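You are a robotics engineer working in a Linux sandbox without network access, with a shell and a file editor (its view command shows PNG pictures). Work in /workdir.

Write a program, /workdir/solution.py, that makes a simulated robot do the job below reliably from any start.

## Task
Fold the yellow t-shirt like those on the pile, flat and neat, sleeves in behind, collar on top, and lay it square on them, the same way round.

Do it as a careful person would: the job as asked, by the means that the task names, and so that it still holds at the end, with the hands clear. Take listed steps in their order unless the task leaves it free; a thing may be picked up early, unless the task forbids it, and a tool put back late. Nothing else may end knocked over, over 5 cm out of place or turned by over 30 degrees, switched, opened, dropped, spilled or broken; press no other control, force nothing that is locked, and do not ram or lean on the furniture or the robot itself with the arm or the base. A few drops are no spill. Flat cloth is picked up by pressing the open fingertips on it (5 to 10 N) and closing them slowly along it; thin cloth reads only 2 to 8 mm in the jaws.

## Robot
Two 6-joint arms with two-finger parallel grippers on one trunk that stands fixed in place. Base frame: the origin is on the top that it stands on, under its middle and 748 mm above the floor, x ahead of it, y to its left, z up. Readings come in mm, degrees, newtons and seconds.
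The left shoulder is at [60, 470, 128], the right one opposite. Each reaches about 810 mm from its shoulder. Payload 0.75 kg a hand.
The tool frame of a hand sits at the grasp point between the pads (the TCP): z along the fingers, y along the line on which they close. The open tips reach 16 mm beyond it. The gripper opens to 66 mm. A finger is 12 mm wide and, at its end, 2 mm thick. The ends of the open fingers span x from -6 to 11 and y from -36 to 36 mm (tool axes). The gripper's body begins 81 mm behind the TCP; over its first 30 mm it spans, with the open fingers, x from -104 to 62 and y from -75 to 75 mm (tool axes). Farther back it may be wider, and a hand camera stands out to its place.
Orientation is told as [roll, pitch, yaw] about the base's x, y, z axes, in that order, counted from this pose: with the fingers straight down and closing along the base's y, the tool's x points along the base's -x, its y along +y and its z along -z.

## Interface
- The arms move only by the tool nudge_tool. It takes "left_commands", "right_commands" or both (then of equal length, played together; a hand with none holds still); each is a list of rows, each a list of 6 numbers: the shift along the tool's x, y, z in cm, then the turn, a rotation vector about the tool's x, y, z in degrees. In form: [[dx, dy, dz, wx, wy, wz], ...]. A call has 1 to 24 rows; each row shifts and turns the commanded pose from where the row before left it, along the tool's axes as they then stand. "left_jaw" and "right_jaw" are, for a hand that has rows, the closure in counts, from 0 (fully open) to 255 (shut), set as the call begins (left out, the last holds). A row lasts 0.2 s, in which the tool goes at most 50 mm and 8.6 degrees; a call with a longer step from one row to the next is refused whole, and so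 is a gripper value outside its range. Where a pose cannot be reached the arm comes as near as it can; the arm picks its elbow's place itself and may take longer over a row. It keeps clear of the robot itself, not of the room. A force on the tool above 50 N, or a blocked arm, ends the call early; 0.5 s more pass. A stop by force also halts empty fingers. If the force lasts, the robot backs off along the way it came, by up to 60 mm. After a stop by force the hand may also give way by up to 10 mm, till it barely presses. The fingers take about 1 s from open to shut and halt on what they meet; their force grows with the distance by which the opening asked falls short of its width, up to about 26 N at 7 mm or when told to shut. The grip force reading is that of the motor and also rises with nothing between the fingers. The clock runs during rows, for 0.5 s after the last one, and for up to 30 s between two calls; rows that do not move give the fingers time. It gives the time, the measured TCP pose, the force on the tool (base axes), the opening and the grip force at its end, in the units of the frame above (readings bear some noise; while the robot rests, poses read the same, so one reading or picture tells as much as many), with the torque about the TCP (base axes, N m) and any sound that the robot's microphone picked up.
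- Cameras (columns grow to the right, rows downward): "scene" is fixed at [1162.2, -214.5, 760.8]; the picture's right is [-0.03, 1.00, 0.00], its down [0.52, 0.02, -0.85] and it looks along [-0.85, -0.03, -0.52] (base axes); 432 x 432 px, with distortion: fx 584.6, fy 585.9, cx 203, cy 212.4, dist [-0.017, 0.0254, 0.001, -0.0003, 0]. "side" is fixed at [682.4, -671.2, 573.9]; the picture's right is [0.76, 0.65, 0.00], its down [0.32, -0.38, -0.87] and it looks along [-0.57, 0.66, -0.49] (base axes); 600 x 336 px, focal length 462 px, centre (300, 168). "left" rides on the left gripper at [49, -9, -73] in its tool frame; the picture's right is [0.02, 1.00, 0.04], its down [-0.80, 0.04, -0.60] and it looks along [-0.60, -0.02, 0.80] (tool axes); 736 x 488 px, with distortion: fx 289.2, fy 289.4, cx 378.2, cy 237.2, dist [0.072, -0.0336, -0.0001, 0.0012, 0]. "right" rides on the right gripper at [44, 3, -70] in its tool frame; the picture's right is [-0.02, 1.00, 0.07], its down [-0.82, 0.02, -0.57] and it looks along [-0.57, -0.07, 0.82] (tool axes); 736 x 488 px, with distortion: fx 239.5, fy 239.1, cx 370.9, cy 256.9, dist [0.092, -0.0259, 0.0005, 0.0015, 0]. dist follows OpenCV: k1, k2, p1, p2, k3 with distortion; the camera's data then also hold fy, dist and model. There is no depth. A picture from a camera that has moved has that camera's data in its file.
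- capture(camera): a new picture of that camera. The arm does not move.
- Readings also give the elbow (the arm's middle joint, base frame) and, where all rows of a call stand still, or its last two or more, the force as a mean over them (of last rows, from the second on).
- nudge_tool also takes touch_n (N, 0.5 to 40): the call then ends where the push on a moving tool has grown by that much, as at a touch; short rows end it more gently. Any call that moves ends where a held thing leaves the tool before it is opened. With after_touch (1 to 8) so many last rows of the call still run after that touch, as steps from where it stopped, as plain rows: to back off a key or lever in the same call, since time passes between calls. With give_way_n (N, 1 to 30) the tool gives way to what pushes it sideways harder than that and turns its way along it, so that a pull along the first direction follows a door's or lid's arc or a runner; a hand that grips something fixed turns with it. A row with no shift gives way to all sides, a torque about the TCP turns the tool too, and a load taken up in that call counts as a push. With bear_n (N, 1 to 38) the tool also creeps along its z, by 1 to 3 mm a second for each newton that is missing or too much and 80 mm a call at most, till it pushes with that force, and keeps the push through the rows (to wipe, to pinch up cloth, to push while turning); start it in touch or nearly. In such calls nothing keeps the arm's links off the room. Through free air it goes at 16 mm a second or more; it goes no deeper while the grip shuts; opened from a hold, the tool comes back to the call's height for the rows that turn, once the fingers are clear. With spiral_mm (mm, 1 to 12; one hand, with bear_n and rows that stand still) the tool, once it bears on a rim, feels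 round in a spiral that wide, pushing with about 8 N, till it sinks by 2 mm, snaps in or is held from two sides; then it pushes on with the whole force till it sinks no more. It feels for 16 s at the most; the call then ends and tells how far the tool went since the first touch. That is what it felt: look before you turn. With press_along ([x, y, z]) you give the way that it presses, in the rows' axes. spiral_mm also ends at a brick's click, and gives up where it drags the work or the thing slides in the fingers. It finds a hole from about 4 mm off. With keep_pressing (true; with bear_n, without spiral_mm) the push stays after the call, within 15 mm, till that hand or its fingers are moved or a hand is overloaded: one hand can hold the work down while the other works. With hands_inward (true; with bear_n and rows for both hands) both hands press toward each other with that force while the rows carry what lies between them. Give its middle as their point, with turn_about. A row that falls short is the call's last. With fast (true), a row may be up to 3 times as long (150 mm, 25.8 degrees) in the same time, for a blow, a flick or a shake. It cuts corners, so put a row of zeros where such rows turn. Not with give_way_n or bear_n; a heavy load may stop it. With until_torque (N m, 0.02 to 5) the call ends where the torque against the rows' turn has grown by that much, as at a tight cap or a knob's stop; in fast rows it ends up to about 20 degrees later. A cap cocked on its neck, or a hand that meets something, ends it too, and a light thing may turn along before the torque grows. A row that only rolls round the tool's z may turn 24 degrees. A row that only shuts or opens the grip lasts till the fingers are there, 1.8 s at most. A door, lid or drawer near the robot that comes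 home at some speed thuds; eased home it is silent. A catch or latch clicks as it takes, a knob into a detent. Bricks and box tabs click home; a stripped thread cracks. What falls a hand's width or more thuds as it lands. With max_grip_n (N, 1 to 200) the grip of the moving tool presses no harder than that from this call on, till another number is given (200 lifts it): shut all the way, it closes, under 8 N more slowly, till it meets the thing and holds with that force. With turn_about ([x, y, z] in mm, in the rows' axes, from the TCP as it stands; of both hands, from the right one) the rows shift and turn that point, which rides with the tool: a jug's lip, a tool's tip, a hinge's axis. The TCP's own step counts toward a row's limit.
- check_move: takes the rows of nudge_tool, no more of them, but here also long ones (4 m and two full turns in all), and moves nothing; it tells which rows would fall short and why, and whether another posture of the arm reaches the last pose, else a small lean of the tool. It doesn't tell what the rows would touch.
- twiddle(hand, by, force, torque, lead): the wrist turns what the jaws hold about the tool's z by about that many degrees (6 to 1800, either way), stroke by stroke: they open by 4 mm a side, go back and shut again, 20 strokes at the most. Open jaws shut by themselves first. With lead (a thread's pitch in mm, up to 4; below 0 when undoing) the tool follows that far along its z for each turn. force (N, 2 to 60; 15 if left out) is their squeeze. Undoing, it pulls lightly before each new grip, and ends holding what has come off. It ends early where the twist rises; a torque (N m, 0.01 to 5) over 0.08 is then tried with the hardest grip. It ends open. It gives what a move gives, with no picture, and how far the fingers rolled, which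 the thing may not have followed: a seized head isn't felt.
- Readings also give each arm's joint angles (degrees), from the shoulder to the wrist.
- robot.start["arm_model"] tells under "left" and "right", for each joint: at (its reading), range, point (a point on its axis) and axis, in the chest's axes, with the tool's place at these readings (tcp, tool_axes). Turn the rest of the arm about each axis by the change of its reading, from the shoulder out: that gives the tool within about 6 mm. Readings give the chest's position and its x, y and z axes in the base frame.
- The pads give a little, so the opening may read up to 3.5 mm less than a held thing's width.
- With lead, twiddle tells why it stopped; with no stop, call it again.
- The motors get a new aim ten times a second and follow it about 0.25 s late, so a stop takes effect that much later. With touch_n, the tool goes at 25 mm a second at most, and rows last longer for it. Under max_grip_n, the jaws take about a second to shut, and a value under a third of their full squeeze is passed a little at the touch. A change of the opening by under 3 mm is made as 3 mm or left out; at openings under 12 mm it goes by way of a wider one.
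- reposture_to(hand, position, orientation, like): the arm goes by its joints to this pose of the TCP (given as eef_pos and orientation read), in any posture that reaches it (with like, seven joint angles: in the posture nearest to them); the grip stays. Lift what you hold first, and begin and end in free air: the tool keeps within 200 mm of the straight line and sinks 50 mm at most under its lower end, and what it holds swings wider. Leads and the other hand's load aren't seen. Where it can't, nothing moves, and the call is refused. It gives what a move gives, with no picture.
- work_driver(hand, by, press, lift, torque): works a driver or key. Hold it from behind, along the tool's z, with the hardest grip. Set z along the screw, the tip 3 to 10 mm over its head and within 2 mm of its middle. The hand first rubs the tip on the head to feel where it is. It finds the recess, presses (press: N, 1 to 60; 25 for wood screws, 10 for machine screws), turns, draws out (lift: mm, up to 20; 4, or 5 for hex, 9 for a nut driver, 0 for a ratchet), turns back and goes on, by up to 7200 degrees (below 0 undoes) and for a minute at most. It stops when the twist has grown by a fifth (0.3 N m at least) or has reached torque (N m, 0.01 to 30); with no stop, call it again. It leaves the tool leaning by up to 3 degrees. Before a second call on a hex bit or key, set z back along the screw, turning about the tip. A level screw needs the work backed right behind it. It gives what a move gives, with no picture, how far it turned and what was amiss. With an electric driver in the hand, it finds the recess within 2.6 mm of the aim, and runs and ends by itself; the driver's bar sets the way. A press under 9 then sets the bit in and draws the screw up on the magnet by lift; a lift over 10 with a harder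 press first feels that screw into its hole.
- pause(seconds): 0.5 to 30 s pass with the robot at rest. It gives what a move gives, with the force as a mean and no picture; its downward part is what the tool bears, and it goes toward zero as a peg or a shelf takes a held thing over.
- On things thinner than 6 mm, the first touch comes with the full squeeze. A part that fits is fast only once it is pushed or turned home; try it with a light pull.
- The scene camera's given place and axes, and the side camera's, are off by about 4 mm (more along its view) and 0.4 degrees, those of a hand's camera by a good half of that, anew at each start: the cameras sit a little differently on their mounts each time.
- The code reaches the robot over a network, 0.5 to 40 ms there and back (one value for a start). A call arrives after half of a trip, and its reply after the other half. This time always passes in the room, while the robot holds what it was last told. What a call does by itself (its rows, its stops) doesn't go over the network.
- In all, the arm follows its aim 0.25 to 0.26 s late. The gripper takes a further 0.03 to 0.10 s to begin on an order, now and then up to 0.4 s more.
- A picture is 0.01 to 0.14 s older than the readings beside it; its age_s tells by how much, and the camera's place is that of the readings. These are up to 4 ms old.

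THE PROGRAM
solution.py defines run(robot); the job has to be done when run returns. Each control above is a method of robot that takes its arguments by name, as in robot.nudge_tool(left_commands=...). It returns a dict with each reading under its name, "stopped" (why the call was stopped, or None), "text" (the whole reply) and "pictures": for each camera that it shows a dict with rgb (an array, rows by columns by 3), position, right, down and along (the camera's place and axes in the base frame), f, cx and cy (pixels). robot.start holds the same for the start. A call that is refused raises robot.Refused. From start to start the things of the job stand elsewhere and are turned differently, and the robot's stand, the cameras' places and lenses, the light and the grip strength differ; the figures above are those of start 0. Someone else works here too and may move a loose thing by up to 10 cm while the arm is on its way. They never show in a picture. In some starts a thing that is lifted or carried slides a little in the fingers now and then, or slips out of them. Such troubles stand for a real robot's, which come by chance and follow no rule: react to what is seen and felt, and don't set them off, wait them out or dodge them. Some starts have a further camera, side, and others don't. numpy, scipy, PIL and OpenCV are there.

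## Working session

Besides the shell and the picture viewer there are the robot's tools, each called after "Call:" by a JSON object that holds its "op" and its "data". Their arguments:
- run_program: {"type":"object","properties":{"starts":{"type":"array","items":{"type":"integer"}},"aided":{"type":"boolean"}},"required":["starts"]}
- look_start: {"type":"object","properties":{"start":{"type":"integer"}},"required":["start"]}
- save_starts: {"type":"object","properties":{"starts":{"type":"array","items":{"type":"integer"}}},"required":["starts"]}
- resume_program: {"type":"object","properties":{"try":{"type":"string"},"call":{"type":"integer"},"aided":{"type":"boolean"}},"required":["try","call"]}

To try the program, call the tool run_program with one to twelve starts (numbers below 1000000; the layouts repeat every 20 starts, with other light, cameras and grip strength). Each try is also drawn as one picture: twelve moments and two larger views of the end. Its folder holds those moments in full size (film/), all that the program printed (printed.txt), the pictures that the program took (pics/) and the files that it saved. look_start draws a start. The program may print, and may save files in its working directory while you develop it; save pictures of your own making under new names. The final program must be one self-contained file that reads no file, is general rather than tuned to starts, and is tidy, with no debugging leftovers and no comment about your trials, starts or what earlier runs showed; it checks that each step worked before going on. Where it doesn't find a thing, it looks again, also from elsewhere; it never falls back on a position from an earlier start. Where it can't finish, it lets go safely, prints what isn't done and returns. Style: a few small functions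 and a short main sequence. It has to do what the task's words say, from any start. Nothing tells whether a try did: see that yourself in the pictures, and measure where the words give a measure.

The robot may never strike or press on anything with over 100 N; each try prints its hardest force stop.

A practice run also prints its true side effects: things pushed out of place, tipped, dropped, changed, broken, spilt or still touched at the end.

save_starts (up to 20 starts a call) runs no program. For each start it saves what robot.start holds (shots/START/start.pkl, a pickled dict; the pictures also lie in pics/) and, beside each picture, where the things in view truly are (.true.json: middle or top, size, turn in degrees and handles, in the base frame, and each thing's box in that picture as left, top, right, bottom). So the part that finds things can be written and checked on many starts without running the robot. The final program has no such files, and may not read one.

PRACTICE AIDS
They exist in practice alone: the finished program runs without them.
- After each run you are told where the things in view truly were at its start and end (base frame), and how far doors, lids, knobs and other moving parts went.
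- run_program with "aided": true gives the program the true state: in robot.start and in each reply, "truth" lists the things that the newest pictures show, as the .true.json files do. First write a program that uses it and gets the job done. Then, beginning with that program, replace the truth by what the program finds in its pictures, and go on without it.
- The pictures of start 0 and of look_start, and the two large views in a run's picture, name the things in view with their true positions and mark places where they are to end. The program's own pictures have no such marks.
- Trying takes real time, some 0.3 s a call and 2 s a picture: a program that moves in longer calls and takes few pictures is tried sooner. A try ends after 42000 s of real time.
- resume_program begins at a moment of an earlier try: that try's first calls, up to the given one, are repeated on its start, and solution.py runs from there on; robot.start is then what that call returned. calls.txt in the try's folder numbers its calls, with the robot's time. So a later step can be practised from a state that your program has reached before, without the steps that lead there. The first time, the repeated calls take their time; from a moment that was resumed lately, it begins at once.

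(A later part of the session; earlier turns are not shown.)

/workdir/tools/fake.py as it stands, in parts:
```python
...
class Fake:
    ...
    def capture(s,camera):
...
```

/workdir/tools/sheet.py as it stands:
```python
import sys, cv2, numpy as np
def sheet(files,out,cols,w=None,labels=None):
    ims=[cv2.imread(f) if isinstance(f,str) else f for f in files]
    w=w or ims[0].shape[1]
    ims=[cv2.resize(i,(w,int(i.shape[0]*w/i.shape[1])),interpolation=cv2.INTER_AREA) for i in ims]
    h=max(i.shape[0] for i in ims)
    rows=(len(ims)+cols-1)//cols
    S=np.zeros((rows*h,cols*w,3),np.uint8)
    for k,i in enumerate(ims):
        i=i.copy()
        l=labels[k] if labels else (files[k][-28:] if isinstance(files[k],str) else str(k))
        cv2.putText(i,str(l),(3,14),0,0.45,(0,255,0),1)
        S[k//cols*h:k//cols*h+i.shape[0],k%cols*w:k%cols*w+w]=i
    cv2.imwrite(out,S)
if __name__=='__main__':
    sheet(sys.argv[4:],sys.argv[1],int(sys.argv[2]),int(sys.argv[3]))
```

Call:
{"op": "run_program", "data": {"starts": [1100,1101,1102,1103,1104,1105,1106,1108,1109,1110,1111,1112]}}

```text
start 1100: the program ran to its end; ended at 281 s after 113 calls; force stops 0; side effects: none; picture: runs/037_start1100/film.png
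truly, at the start (base frame, mm): yellow t-shirt middle [254.0, -188.0, -5.0], its own corners (two of the hem, then the upper outer ends) [[56.0, -33.0, -7.0], [45.0, -334.0, -6.0], [375.0, -382.0, -7.0], [368.0, 31.0, -6.0]], the middle of its top edge [427.0, -204.0, -4.0], 99% lying open; folded yellow t-shirt middle [339.0, 184.0, 42.0], turned 88.0 degrees; folded yellow t-shirt middle [338.0, 179.0, 22.0], turned 89.0 degrees; folded yellow t-shirt middle [343.0, 185.0, 1.0], turned 86.0 degrees
truly, at the end (base frame, mm): yellow t-shirt middle [342.0, 185.0, 64.0], its own corners (two of the hem, then the upper outer ends) [[262.0, 166.0, 58.0], [274.0, 229.0, 59.0], [295.0, 143.0, 67.0], [304.0, 232.0, 66.0]], the middle of its top edge [242.0, 179.0, 53.0], 27% lying open; folded yellow t-shirt middle [339.0, 184.0, 42.0], turned 88.0 degrees; folded yellow t-shirt middle [338.0, 179.0, 22.0], turned 89.0 degrees; folded yellow t-shirt middle [343.0, 185.0, 1.0], turned 86.0 degrees

start 1101: the program ran to its end; ended at 297 s after 121 calls; force stops 0; side effects: none; picture: runs/037_start1101/film.png
truly, at the start (base frame, mm): yellow t-shirt middle [352.0, -143.0, -6.0], its own corners (two of the hem, then the upper outer ends) [[99.0, -159.0, -7.0], [292.0, -390.0, -6.0], [578.0, -255.0, -5.0], [282.0, 98.0, -5.0]], the middle of its top edge [491.0, -27.0, -7.0], 100% lying open; folded yellow t-shirt middle [168.0, 196.0, 42.0], turned 132.0 degrees; folded yellow t-shirt middle [171.0, 190.0, 22.0], turned 133.0 degrees; folded yellow t-shirt middle [170.0, 200.0, 1.0], turned 131.0 degrees
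truly, at the end (base frame, mm): yellow t-shirt middle [171.0, 203.0, 66.0], its own corners (two of the hem, then the upper outer ends) [[118.0, 120.0, 62.0], [94.0, 177.0, 61.0], [170.0, 141.0, 69.0], [125.0, 210.0, 65.0]], the middle of its top edge [101.0, 137.0, 60.0], 26% lying open; folded yellow t-shirt middle [168.0, 196.0, 42.0], turned 132.0 degrees; folded yellow t-shirt middle [171.0, 190.0, 22.0], turned 133.0 degrees; folded yellow t-shirt middle [170.0, 200.0, 1.0], turned 131.0 degrees

start 1102: the program ran to its end; ended at 311 s after 131 calls; force stops 0; side effects: none; picture: runs/037_start1102/film.png
truly, at the start (base frame, mm): yellow t-shirt middle [296.0, -193.0, -6.0], its own corners (two of the hem, then the upper outer ends) [[84.0, -54.0, -8.0], [106.0, -355.0, -7.0], [421.0, -405.0, -8.0], [403.0, 23.0, -8.0]], the middle of its top edge [429.0, -216.0, -8.0], 96% lying open; folded yellow t-shirt middle [211.0, 198.0, 41.0], turned 96.0 degrees; folded yellow t-shirt middle [211.0, 192.0, 20.0], turned 97.0 degrees; folded yellow t-shirt middle [215.0, 200.0, 0.0], turned 94.0 degrees
truly, at the end (base frame, mm): yellow t-shirt middle [210.0, 195.0, 64.0], its own corners (two of the hem, then the upper outer ends) [[157.0, 97.0, 46.0], [125.0, 199.0, 59.0], [163.0, 157.0, 69.0], [156.0, 192.0, 65.0]], the middle of its top edge [114.0, 197.0, 53.0], 28% lying open; folded yellow t-shirt middle [211.0, 198.0, 41.0], turned 96.0 degrees; folded yellow t-shirt middle [211.0, 192.0, 20.0], turned 97.0 degrees; folded yellow t-shirt middle [215.0, 200.0, 0.0], turned 94.0 degrees

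start 1103: the program ran to its end; ended at 288 s after 115 calls; force stops 0; side effects: none; picture: runs/037_start1103/film.png
truly, at the start (base frame, mm): yellow t-shirt middle [398.0, -200.0, -2.0], its own corners (two of the hem, then the upper outer ends) [[205.0, -37.0, -3.0], [185.0, -337.0, -3.0], [486.0, -435.0, -2.0], [508.0, 21.0, 7.0]], the middle of its top edge [575.0, -209.0, -3.0], 100% lying open; folded yellow t-shirt middle [408.0, 197.0, 46.0], turned 96.0 degrees; folded yellow t-shirt middle [408.0, 188.0, 26.0], turned 97.0 degrees; folded yellow t-shirt middle [412.0, 195.0, 5.0], turned 95.0 degrees; price stand middle [94.0, 330.0, 51.0], turned 21.0 degrees
truly, at the end (base frame, mm): yellow t-shirt middle [407.0, 203.0, 68.0], its own corners (two of the hem, then the upper outer ends) [[327.0, 157.0, 62.0], [322.0, 228.0, 67.0], [360.0, 172.0, 77.0], [357.0, 222.0, 72.0]], the middle of its top edge [314.0, 192.0, 58.0], 28% lying open; folded yellow t-shirt middle [408.0, 197.0, 46.0], turned 96.0 degrees; folded yellow t-shirt middle [408.0, 188.0, 26.0], turned 97.0 degrees; price stand middle [94.0, 330.0, 51.0], turned 21.0 degrees; folded yellow t-shirt middle [412.0, 195.0, 5.0], turned 95.0 degrees

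start 1104: the program ran to its end; ended at 281 s after 113 calls; force stops 0; side effects: none; picture: runs/037_start1104/film.png
truly, at the start (base frame, mm): yellow t-shirt middle [292.0, -186.0, -2.0], its own corners (two of the hem, then the upper outer ends) [[78.0, -48.0, -3.0], [96.0, -348.0, -2.0], [406.0, -410.0, -1.0], [379.0, 50.0, -1.0]], the middle of its top edge [472.0, -175.0, -3.0], 100% lying open; folded yellow t-shirt middle [223.0, 193.0, 46.0], turned 80.0 degrees; folded yellow t-shirt middle [223.0, 188.0, 26.0], turned 82.0 degrees; folded yellow t-shirt middle [230.0, 193.0, 6.0], turned 79.0 degrees
truly, at the end (base frame, mm): yellow t-shirt middle [225.0, 193.0, 69.0], its own corners (two of the hem, then the upper outer ends) [[151.0, 191.0, 70.0], [148.0, 232.0, 66.0], [149.0, 187.0, 73.0], [181.0, 221.0, 70.0]], the middle of its top edge [141.0, 198.0, 59.0], 27% lying open; folded yellow t-shirt middle [223.0, 193.0, 46.0], turned 80.0 degrees; folded yellow t-shirt middle [223.0, 188.0, 26.0], turned 82.0 degrees; folded yellow t-shirt middle [230.0, 193.0, 6.0], turned 79.0 degrees

start 1105: the program ran to its end; ended at 280 s after 114 calls; force stops 0; side effects: none; picture: runs/037_start1105/film.png
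truly, at the start (base frame, mm): yellow t-shirt middle [419.0, -193.0, -3.0], its own corners (two of the hem, then the upper outer ends) [[228.0, -34.0, -4.0], [209.0, -333.0, -4.0], [435.0, -291.0, 16.0], [540.0, 23.0, -4.0]], the middle of its top edge [599.0, -213.0, -4.0], 98% lying open; folded yellow t-shirt middle [498.0, 200.0, 45.0], turned 91.0 degrees; folded yellow t-shirt middle [497.0, 192.0, 24.0], turned 92.0 degrees; folded yellow t-shirt middle [502.0, 200.0, 4.0], turned 89.0 degrees; price stand middle [112.0, 328.0, 50.0], turned 26.0 degrees
truly, at the end (base frame, mm): yellow t-shirt middle [511.0, 202.0, 67.0], its own corners (two of the hem, then the upper outer ends) [[424.0, 110.0, 59.0], [426.0, 251.0, 57.0], [472.0, 160.0, 73.0], [483.0, 245.0, 63.0]], the middle of its top edge [410.0, 189.0, 56.0], 28% lying open; price stand middle [112.0, 328.0, 50.0], turned 26.0 degrees; folded yellow t-shirt middle [498.0, 200.0, 45.0], turned 91.0 degrees; folded yellow t-shirt middle [497.0, 192.0, 24.0], turned 92.0 degrees; folded yellow t-shirt middle [502.0, 200.0, 4.0], turned 89.0 degrees

start 1106: the program ran to its end; ended at 440 s after 184 calls; force stops 1, the hardest at 57 N; side effects: none; picture: runs/037_start1106/film.png
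truly, at the start (base frame, mm): yellow t-shirt middle [303.0, -195.0, -1.0], its own corners (two of the hem, then the upper outer ends) [[90.0, -56.0, -1.0], [106.0, -356.0, -1.0], [416.0, -420.0, 0.0], [391.0, 40.0, 0.0]], the middle of its top edge [483.0, -186.0, -1.0], 100% lying open; folded yellow t-shirt middle [245.0, 167.0, 48.0], turned 73.0 degrees; folded yellow t-shirt middle [246.0, 164.0, 27.0], turned 74.0 degrees; folded yellow t-shirt middle [253.0, 168.0, 7.0], turned 71.0 degrees
truly, at the end (base frame, mm): yellow t-shirt middle [174.0, -146.0, 5.0], its own corners (two of the hem, then the upper outer ends) [[342.0, -29.0, 4.0], [204.0, 67.0, -1.0], [-7.0, -150.0, 2.0], [147.0, -237.0, -2.0]], the middle of its top edge [119.0, -318.0, 7.0], 53% lying open; folded yellow t-shirt middle [245.0, 167.0, 48.0], turned 73.0 degrees; folded yellow t-shirt middle [246.0, 164.0, 27.0], turned 74.0 degrees; folded yellow t-shirt middle [253.0, 168.0, 7.0], turned 71.0 degrees
Setback: stopped in row 6 (right hand): the force on the tool passed its limit at 57 N (the readings are from after the stop); the commanded pose is now the measured one
Setback: the shirt does not lie spread out on the table
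Setback: the shirt does not lie spread out on the table
Setback: the shirt does not lie spread out on the table
Setback: the shirt does not lie spread out on the table
Setback: the shirt does not lie spread out on the table
Setback: the shirt does not lie spread out on the table
Setback: the shirt does not lie spread out on the table
Setback: the shirt does not lie spread out on the table
Setback: the shirt does not lie spread out on the table
Not done: the shirt is not folded onto the pile

start 1108: the program ran to its end; ended at 334 s after 137 calls; force stops 0; side effects: none; picture: runs/037_start1108/film.png
truly, at the start (base frame, mm): yellow t-shirt middle [348.0, -135.0, -5.0], its own corners (two of the hem, then the upper outer ends) [[98.0, -148.0, -6.0], [291.0, -372.0, -6.0], [576.0, -232.0, -6.0], [280.0, -76.0, 6.0]], the middle of its top edge [480.0, -8.0, -6.0], 94% lying open; folded yellow t-shirt middle [154.0, 187.0, 43.0], turned 118.0 degrees; folded yellow t-shirt middle [156.0, 183.0, 22.0], turned 119.0 degrees; folded yellow t-shirt middle [159.0, 192.0, 2.0], turned 117.0 degrees
truly, at the end (base frame, mm): yellow t-shirt middle [159.0, 195.0, 67.0], its own corners (two of the hem, then the upper outer ends) [[89.0, 119.0, 58.0], [82.0, 191.0, 62.0], [128.0, 145.0, 69.0], [108.0, 195.0, 62.0]], the middle of its top edge [73.0, 161.0, 55.0], 27% lying open; folded yellow t-shirt middle [154.0, 187.0, 43.0], turned 118.0 degrees; folded yellow t-shirt middle [156.0, 183.0, 22.0], turned 119.0 degrees; folded yellow t-shirt middle [159.0, 192.0, 2.0], turned 117.0 degrees

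start 1109: the program ran to its end; ended at 277 s after 113 calls; force stops 0; side effects: none; picture: runs/037_start1109/film.png
truly, at the start (base frame, mm): yellow t-shirt middle [267.0, -215.0, -6.0], its own corners (two of the hem, then the upper outer ends) [[81.0, -43.0, -6.0], [47.0, -342.0, -5.0], [342.0, -456.0, -5.0], [394.0, 2.0, -5.0]], the middle of its top edge [447.0, -236.0, -6.0], 100% lying open; folded yellow t-shirt middle [347.0, 152.0, 43.0], turned 84.0 degrees; folded yellow t-shirt middle [345.0, 146.0, 22.0], turned 86.0 degrees; folded yellow t-shirt middle [351.0, 153.0, 2.0], turned 83.0 degrees; bumper disc middle [502.0, 855.0, 5.0], turned 84.0 degrees
truly, at the end (base frame, mm): yellow t-shirt middle [356.0, 150.0, 67.0], its own corners (two of the hem, then the upper outer ends) [[271.0, 123.0, 62.0], [276.0, 210.0, 58.0], [297.0, 131.0, 63.0], [335.0, 176.0, 58.0]], the middle of its top edge [258.0, 144.0, 55.0], 29% lying open; folded yellow t-shirt middle [347.0, 152.0, 43.0], turned 84.0 degrees; folded yellow t-shirt middle [345.0, 146.0, 22.0], turned 86.0 degrees; folded yellow t-shirt middle [351.0, 153.0, 2.0], turned 83.0 degrees

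start 1110: the program ran to its end; ended at 326 s after 135 calls; force stops 0; side effects: none; picture: runs/037_start1110/film.png
truly, at the start (base frame, mm): yellow t-shirt middle [246.0, -187.0, -5.0], its own corners (two of the hem, then the upper outer ends) [[123.0, -175.0, 16.0], [41.0, -335.0, -5.0], [348.0, -411.0, -7.0], [339.0, 48.0, -6.0]], the middle of its top edge [424.0, -180.0, -7.0], 97% lying open; folded yellow t-shirt middle [263.0, 188.0, 42.0], turned 58.0 degrees; folded yellow t-shirt middle [265.0, 183.0, 22.0], turned 59.0 degrees; folded yellow t-shirt middle [273.0, 183.0, 1.0], turned 56.0 degrees
truly, at the end (base frame, mm): yellow t-shirt middle [262.0, 192.0, 65.0], its own corners (two of the hem, then the upper outer ends) [[163.0, 205.0, 63.0], [249.0, 292.0, 57.0], [191.0, 189.0, 75.0], [222.0, 252.0, 65.0]], the middle of its top edge [189.0, 242.0, 59.0], 27% lying open; folded yellow t-shirt middle [263.0, 188.0, 42.0], turned 58.0 degrees; folded yellow t-shirt middle [265.0, 183.0, 22.0], turned 59.0 degrees; folded yellow t-shirt middle [273.0, 183.0, 1.0], turned 56.0 degrees

start 1111: the program ran to its end; ended at 286 s after 116 calls; force stops 0; side effects: none; picture: runs/037_start1111/film.png
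truly, at the start (base frame, mm): yellow t-shirt middle [269.0, -163.0, 1.0], its own corners (two of the hem, then the upper outer ends) [[57.0, -32.0, 0.0], [79.0, -332.0, 0.0], [334.0, -273.0, 31.0], [358.0, 67.0, 0.0]], the middle of its top edge [450.0, -158.0, 0.0], 97% lying open; folded yellow t-shirt middle [298.0, 231.0, 49.0], turned 82.0 degrees; folded yellow t-shirt middle [298.0, 226.0, 28.0], turned 83.0 degrees; folded yellow t-shirt middle [305.0, 232.0, 8.0], turned 80.0 degrees
truly, at the end (base frame, mm): yellow t-shirt middle [306.0, 227.0, 72.0], its own corners (two of the hem, then the upper outer ends) [[222.0, 219.0, 70.0], [253.0, 283.0, 70.0], [250.0, 202.0, 79.0], [261.0, 256.0, 66.0]], the middle of its top edge [203.0, 242.0, 60.0], 30% lying open; folded yellow t-shirt middle [298.0, 231.0, 49.0], turned 82.0 degrees; folded yellow t-shirt middle [298.0, 226.0, 28.0], turned 83.0 degrees; folded yellow t-shirt middle [305.0, 232.0, 8.0], turned 80.0 degrees

start 1112: the program ran to its end; ended at 275 s after 114 calls; force stops 0; side effects: none; picture: runs/037_start1112/film.png
truly, at the start (base frame, mm): yellow t-shirt middle [408.0, -163.0, -6.0], its own corners (two of the hem, then the upper outer ends) [[188.0, -36.0, -8.0], [222.0, -335.0, -7.0], [525.0, -357.0, -3.0], [484.0, 76.0, -7.0]], the middle of its top edge [587.0, -145.0, -8.0], 100% lying open; folded yellow t-shirt middle [376.0, 230.0, 41.0], turned 102.0 degrees; folded yellow t-shirt middle [376.0, 222.0, 21.0], turned 103.0 degrees; folded yellow t-shirt middle [380.0, 229.0, 1.0], turned 101.0 degrees
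truly, at the end (base frame, mm): yellow t-shirt middle [380.0, 227.0, 65.0], its own corners (two of the hem, then the upper outer ends) [[303.0, 184.0, 57.0], [292.0, 244.0, 58.0], [349.0, 197.0, 70.0], [345.0, 223.0, 58.0]], the middle of its top edge [297.0, 210.0, 53.0], 26% lying open; folded yellow t-shirt middle [381.0, 225.0, 41.0], turned 101.0 degrees; folded yellow t-shirt middle [379.0, 217.0, 21.0], turned 102.0 degrees; folded yellow t-shirt middle [383.0, 226.0, 1.0], turned 99.0 degrees
```

```bash
cd /workdir && python3 tools/final.py 037; sed -n '50,80p' runs/037_start1106/calls.txt | tr '\n' ';'; ls runs/037_start1106/film
```

```text
1100 size 176 x 214 edges vs box: collar +10 fold +5 left +1 right -5 widths [162. 174. 135.] fill 0.84 
1101 size 183 x 209 edges vs box: collar +4 fold +6 left +0 right +3 widths [179. 166. 153.] fill 0.82 
1102 size 194 x 201 edges vs box: collar +8 fold -6 left +14 right +0 widths [157.5 179.  160.5] fill 0.82 
1103 size 192 x 201 edges vs box: collar +4 fold -2 left +6 right +6 widths [189.  185.  170.5] fill 0.87 
1104 size 185 x 196 edges vs box: collar -1 fold -1 left +4 right +1 widths [173.5 172.5 152.5] fill 0.84 
1105 size 189 x 215 edges vs box: collar +2 fold +14 left +9 right +0 widths [173. 184. 153.] fill 0.83 
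1106 no end views
1108 size 183 x 200 edges vs box: collar -5 fold +6 left -1 right +4 widths [181.5 171.5 152. ] fill 0.85 
1109 size 189 x 215 edges vs box: collar +3 fold +12 left +13 right -4 widths [166.5 184.  163.5] fill 0.79 
1110 size 195 x 199 edges vs box: collar +2 fold -2 left +4 right +10 widths [190.5 171.5 149. ] fill 0.80 
1111 size 186 x 204 edges vs box: collar +3 fold +2 left +8 right -2 widths [185. 177. 148.] fill 0.85 
1112 size 180 x 199 edges vs box: collar +0 fold +0 left +7 right -6 widths [172.  175.  168.5] fill 0.87 
50 110.8 s nudge_tool;51 112.8 s nudge_tool;52 119.9 s nudge_tool;53 125.5 s nudge_tool;54 130.8 s nudge_tool;55 132.5 s nudge_tool;56 133.6 s nudge_tool;57 135.0 s nudge_tool;58 136.3 s nudge_tool;59 141.1 s nudge_tool;60 141.2 s capture;61 146.6 s nudge_tool;62 149.6 s nudge_tool;63 149.6 s capture;64 152.7 s nudge_tool;65 152.7 s capture;66 157.4 s nudge_tool;67 157.4 s capture;68 162.4 s nudge_tool;69 162.4 s capture;70 167.1 s nudge_tool;71 167.2 s capture;72 173.0 s nudge_tool;73 174.5 s nudge_tool;74 174.5 s capture;75 180.0 s nudge_tool;76 182.9 s nudge_tool;77 183.0 s capture;78 186.1 s nudge_tool;79 186.1 s capture;80 190.8 s nudge_tool;00_0s.png
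01_25s.png
02_50s.png
03_72s.png
04_91s.png
05_131s.png
06_162s.png
07_206s.png
08_247s.png
09_296s.png
10_374s.png
11_440s.png
```

View /workdir/runs/037_start1106/film.png

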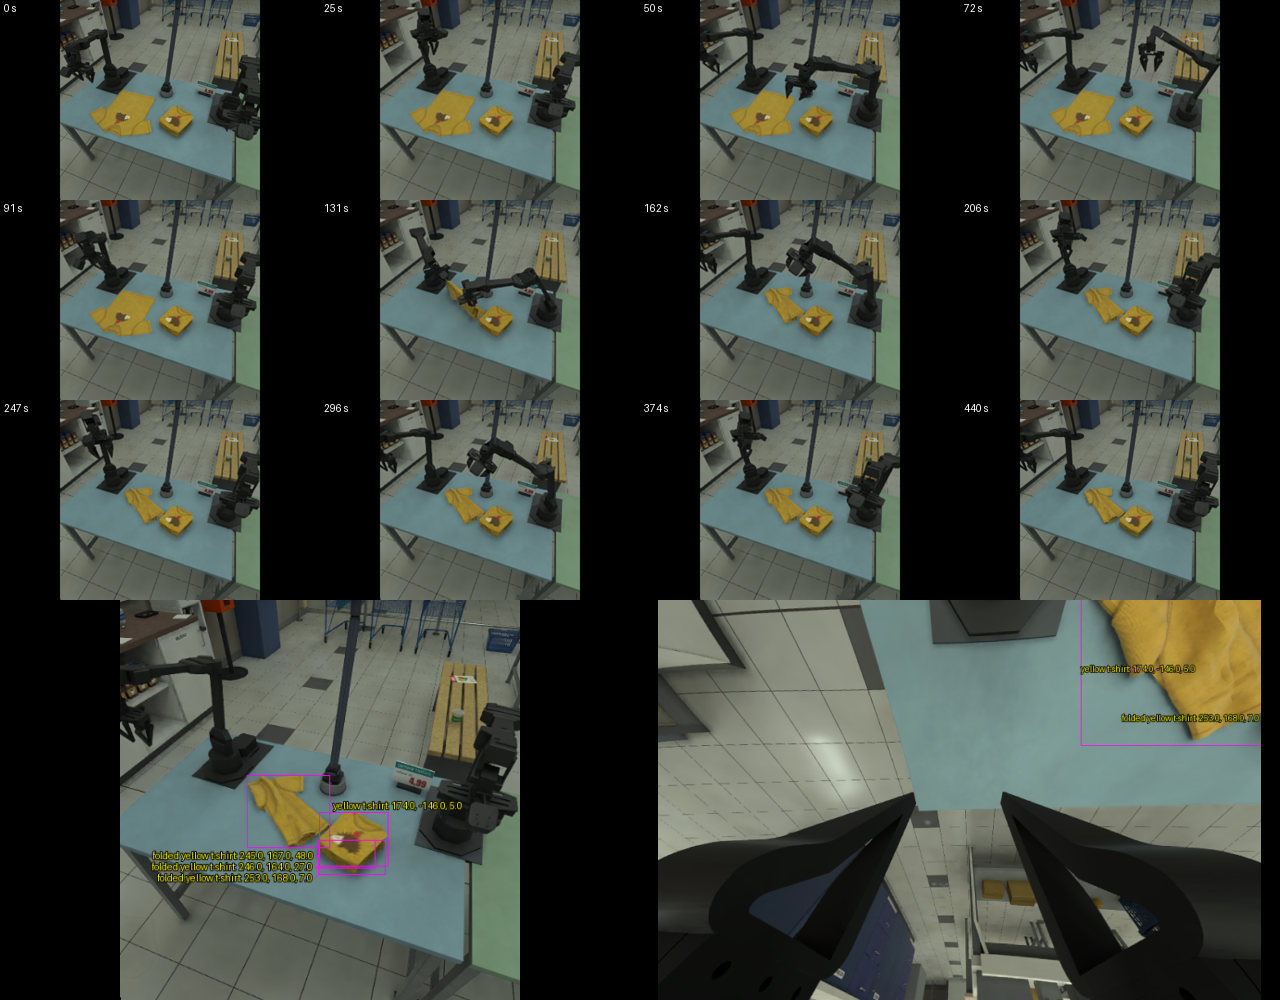

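View /workdir/view/b.png

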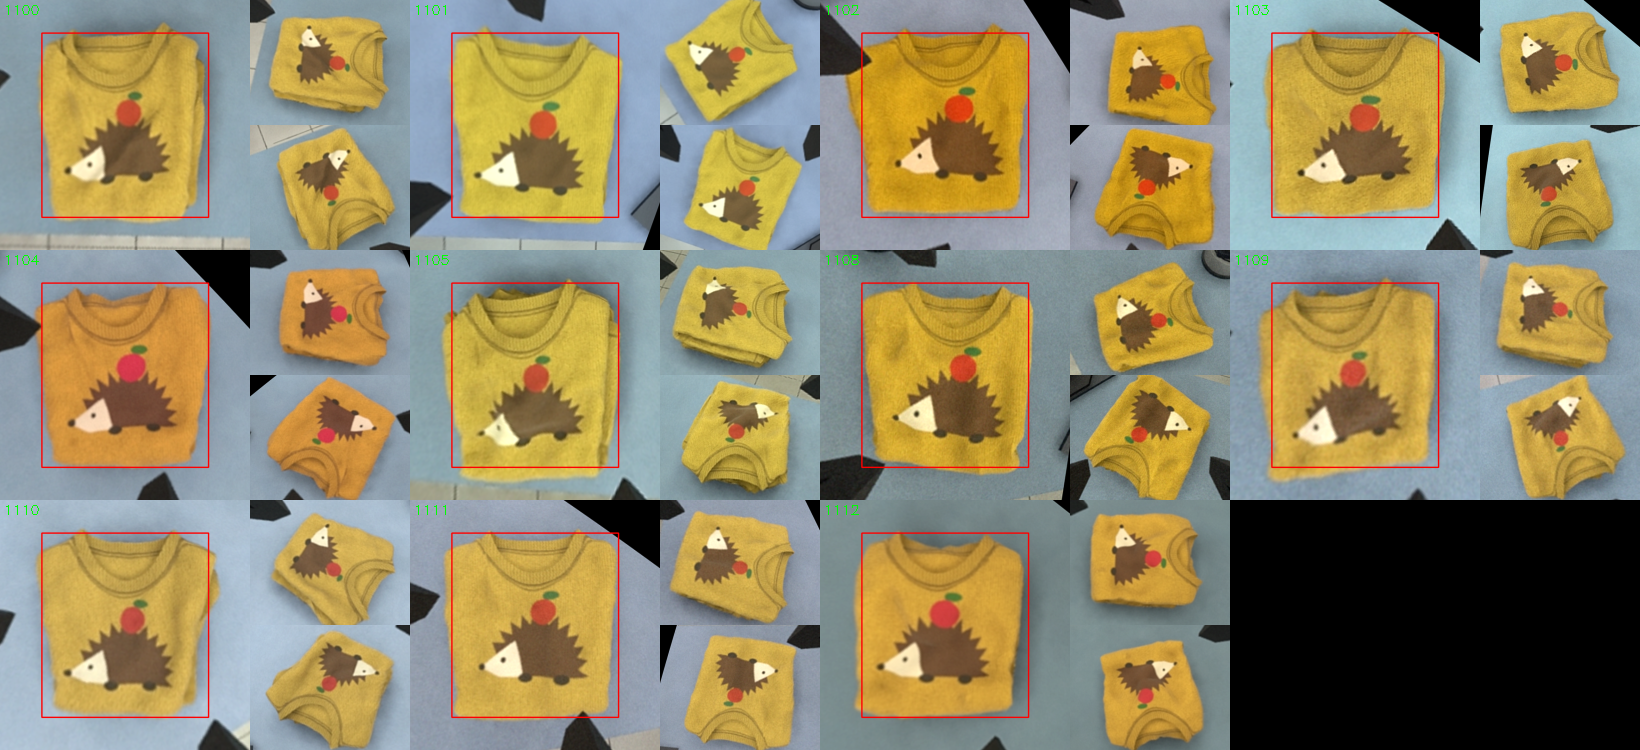

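```bash
cd /workdir && cp solution.py /tmp/solution_037.py && cp -r src /tmp/src_037 && cat > solution.py <<'E'
def run(robot):
    print(robot.start["text"])
    for camera in ("scene", "side", "right", "left"):
        try:
            robot.capture(camera=camera)
        except robot.Refused:
            pass
E
python3 -c "
import cv2; i=cv2.imread('runs/037_start1106/film/05_131s.png'); print(i.shape)"
```

```text
(400, 640, 3)
```

Call:
{"op": "resume_program", "data": {"try": "037_start1106", "call": 54}}

```text
start 1106: the program ran to its end; ended at 131 s after 4 calls; force stops 0; side effects: child tee is still touched; picture: runs/038_start1106/film.png
truly, at the start (base frame, mm): yellow t-shirt middle [303.0, -195.0, -1.0], its own corners (two of the hem, then the upper outer ends) [[90.0, -56.0, -1.0], [106.0, -356.0, -1.0], [416.0, -420.0, 0.0], [391.0, 40.0, 0.0]], the middle of its top edge [483.0, -186.0, -1.0], 100% lying open; folded yellow t-shirt middle [245.0, 167.0, 48.0], turned 73.0 degrees; folded yellow t-shirt middle [246.0, 164.0, 27.0], turned 74.0 degrees; folded yellow t-shirt middle [253.0, 168.0, 7.0], turned 71.0 degrees
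truly, at the end (base frame, mm): yellow t-shirt middle [166.0, -137.0, 51.0], its own corners (two of the hem, then the upper outer ends) [[306.0, 19.0, 76.0], [200.0, 70.0, -1.0], [-4.0, -146.0, 3.0], [146.0, -240.0, -1.0]], the middle of its top edge [96.0, -305.0, 65.0], 40% lying open; folded yellow t-shirt middle [245.0, 167.0, 48.0], turned 73.0 degrees; folded yellow t-shirt middle [246.0, 164.0, 27.0], turned 74.0 degrees; folded yellow t-shirt middle [253.0, 168.0, 7.0], turned 71.0 degrees
clock: 130.8
left_eef_pos: [268.6, 13.2, 133.8]
left_orientation: [-11.5, -16.2, -136.2]
left_force: [-3.0, 2.6, -0.3]
left_moment: [0.06, 0.06, -0.03]
left_grip_width: 4.0
left_grasp_force: 7.4
left_joint angles: [58.4, 36.4, 0.0, 55.9, 18.1, 95.7, -78.9]
left_elbow: [178.0, 277.0, 333.9]
right_eef_pos: [118.3, -279.4, 134.0]
right_orientation: [20.9, -0.4, 59.1]
right_force: [1.0, 1.5, 2.9]
right_moment: [-0.07, 0.0, 0.03]
right_grip_width: 3.2
right_grasp_force: 31.2
right_joint angles: [52.2, -28.1, 0.0, 137.6, 21.7, 74.0, -13.7]
right_elbow: [5.1, -540.0, 421.0]
left joints allow a turn about the tool's z of: [90.0, -250.0]
right joints allow a turn about the tool's z of: [190.0, -160.0]
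chest position: [-0.2, -0.1, 128.0]
chest axes: [[1.0, 0.0, 0.0], [0.0, 1.0, 0.0], [0.0, 0.0, 1.0]]
```

Call:
{"op": "resume_program", "data": {"try": "037_start1106", "call": 55}}

```text
start 1106: the program ran to its end; ended at 133 s after 4 calls; force stops 1, the hardest at 57 N; side effects: child tee is still touched; picture: runs/039_start1106/film.png
truly, at the start (base frame, mm): yellow t-shirt middle [303.0, -195.0, -1.0], its own corners (two of the hem, then the upper outer ends) [[90.0, -56.0, -1.0], [106.0, -356.0, -1.0], [416.0, -420.0, 0.0], [391.0, 40.0, 0.0]], the middle of its top edge [483.0, -186.0, -1.0], 100% lying open; folded yellow t-shirt middle [245.0, 167.0, 48.0], turned 73.0 degrees; folded yellow t-shirt middle [246.0, 164.0, 27.0], turned 74.0 degrees; folded yellow t-shirt middle [253.0, 168.0, 7.0], turned 71.0 degrees
truly, at the end (base frame, mm): yellow t-shirt middle [184.0, -151.0, 24.0], its own corners (two of the hem, then the upper outer ends) [[347.0, -18.0, 12.0], [204.0, 67.0, -1.0], [-6.0, -148.0, 1.0], [148.0, -238.0, -2.0]], the middle of its top edge [121.0, -322.0, 29.0], 53% lying open; folded yellow t-shirt middle [246.0, 164.0, 27.0], turned 74.0 degrees; folded yellow t-shirt middle [245.0, 167.0, 48.0], turned 73.0 degrees; folded yellow t-shirt middle [253.0, 168.0, 7.0], turned 71.0 degrees
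clock: 132.5
left_eef_pos: [311.9, -18.5, 69.9]
left_orientation: [-11.6, -16.5, -136.7]
left_force: [5.3, -8.9, 0.1]
left_moment: [-0.07, -0.12, 0.02]
left_grip_width: 4.0
left_grasp_force: 7.3
left_joint angles: [56.3, 53.5, 0.0, 36.7, 18.1, 98.5, -80.8]
left_elbow: [213.0, 240.0, 258.9]
right_eef_pos: [147.2, -294.9, 90.0]
right_orientation: [38.8, 0.9, 60.1]
right_force: [1.5, 1.1, -0.9]
right_moment: [-0.02, -0.08, -0.01]
right_grip_width: 3.4
right_grasp_force: 31.2
right_joint angles: [30.3, -12.2, 0.0, 141.1, 33.6, 76.3, -45.2]
right_elbow: [55.1, -473.0, 434.0]
left joints allow a turn about the tool's z of: [90.0, -250.0]
right joints allow a turn about the tool's z of: [220.0, -130.0]
chest position: [-0.2, -0.1, 128.0]
chest axes: [[1.0, 0.0, 0.0], [0.0, 1.0, 0.0], [0.0, 0.0, 1.0]]
stops so far: 1, the hardest at 57 N
stopped in row 6 (right hand): the force on the tool passed its limit at 57 N (the readings are from after the stop); the commanded pose is now the measured one
```

```bash
cd /workdir && cp /tmp/solution_037.py solution.py; ls -d runs/03[89]*; ls runs/03[89]*/pics | grep png
```

```text
runs/038_start1106
runs/039_start1106
073_scene.png
074_side.png
075_right.png
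076_left.png
075_scene.png
076_side.png
077_right.png
078_left.png
```

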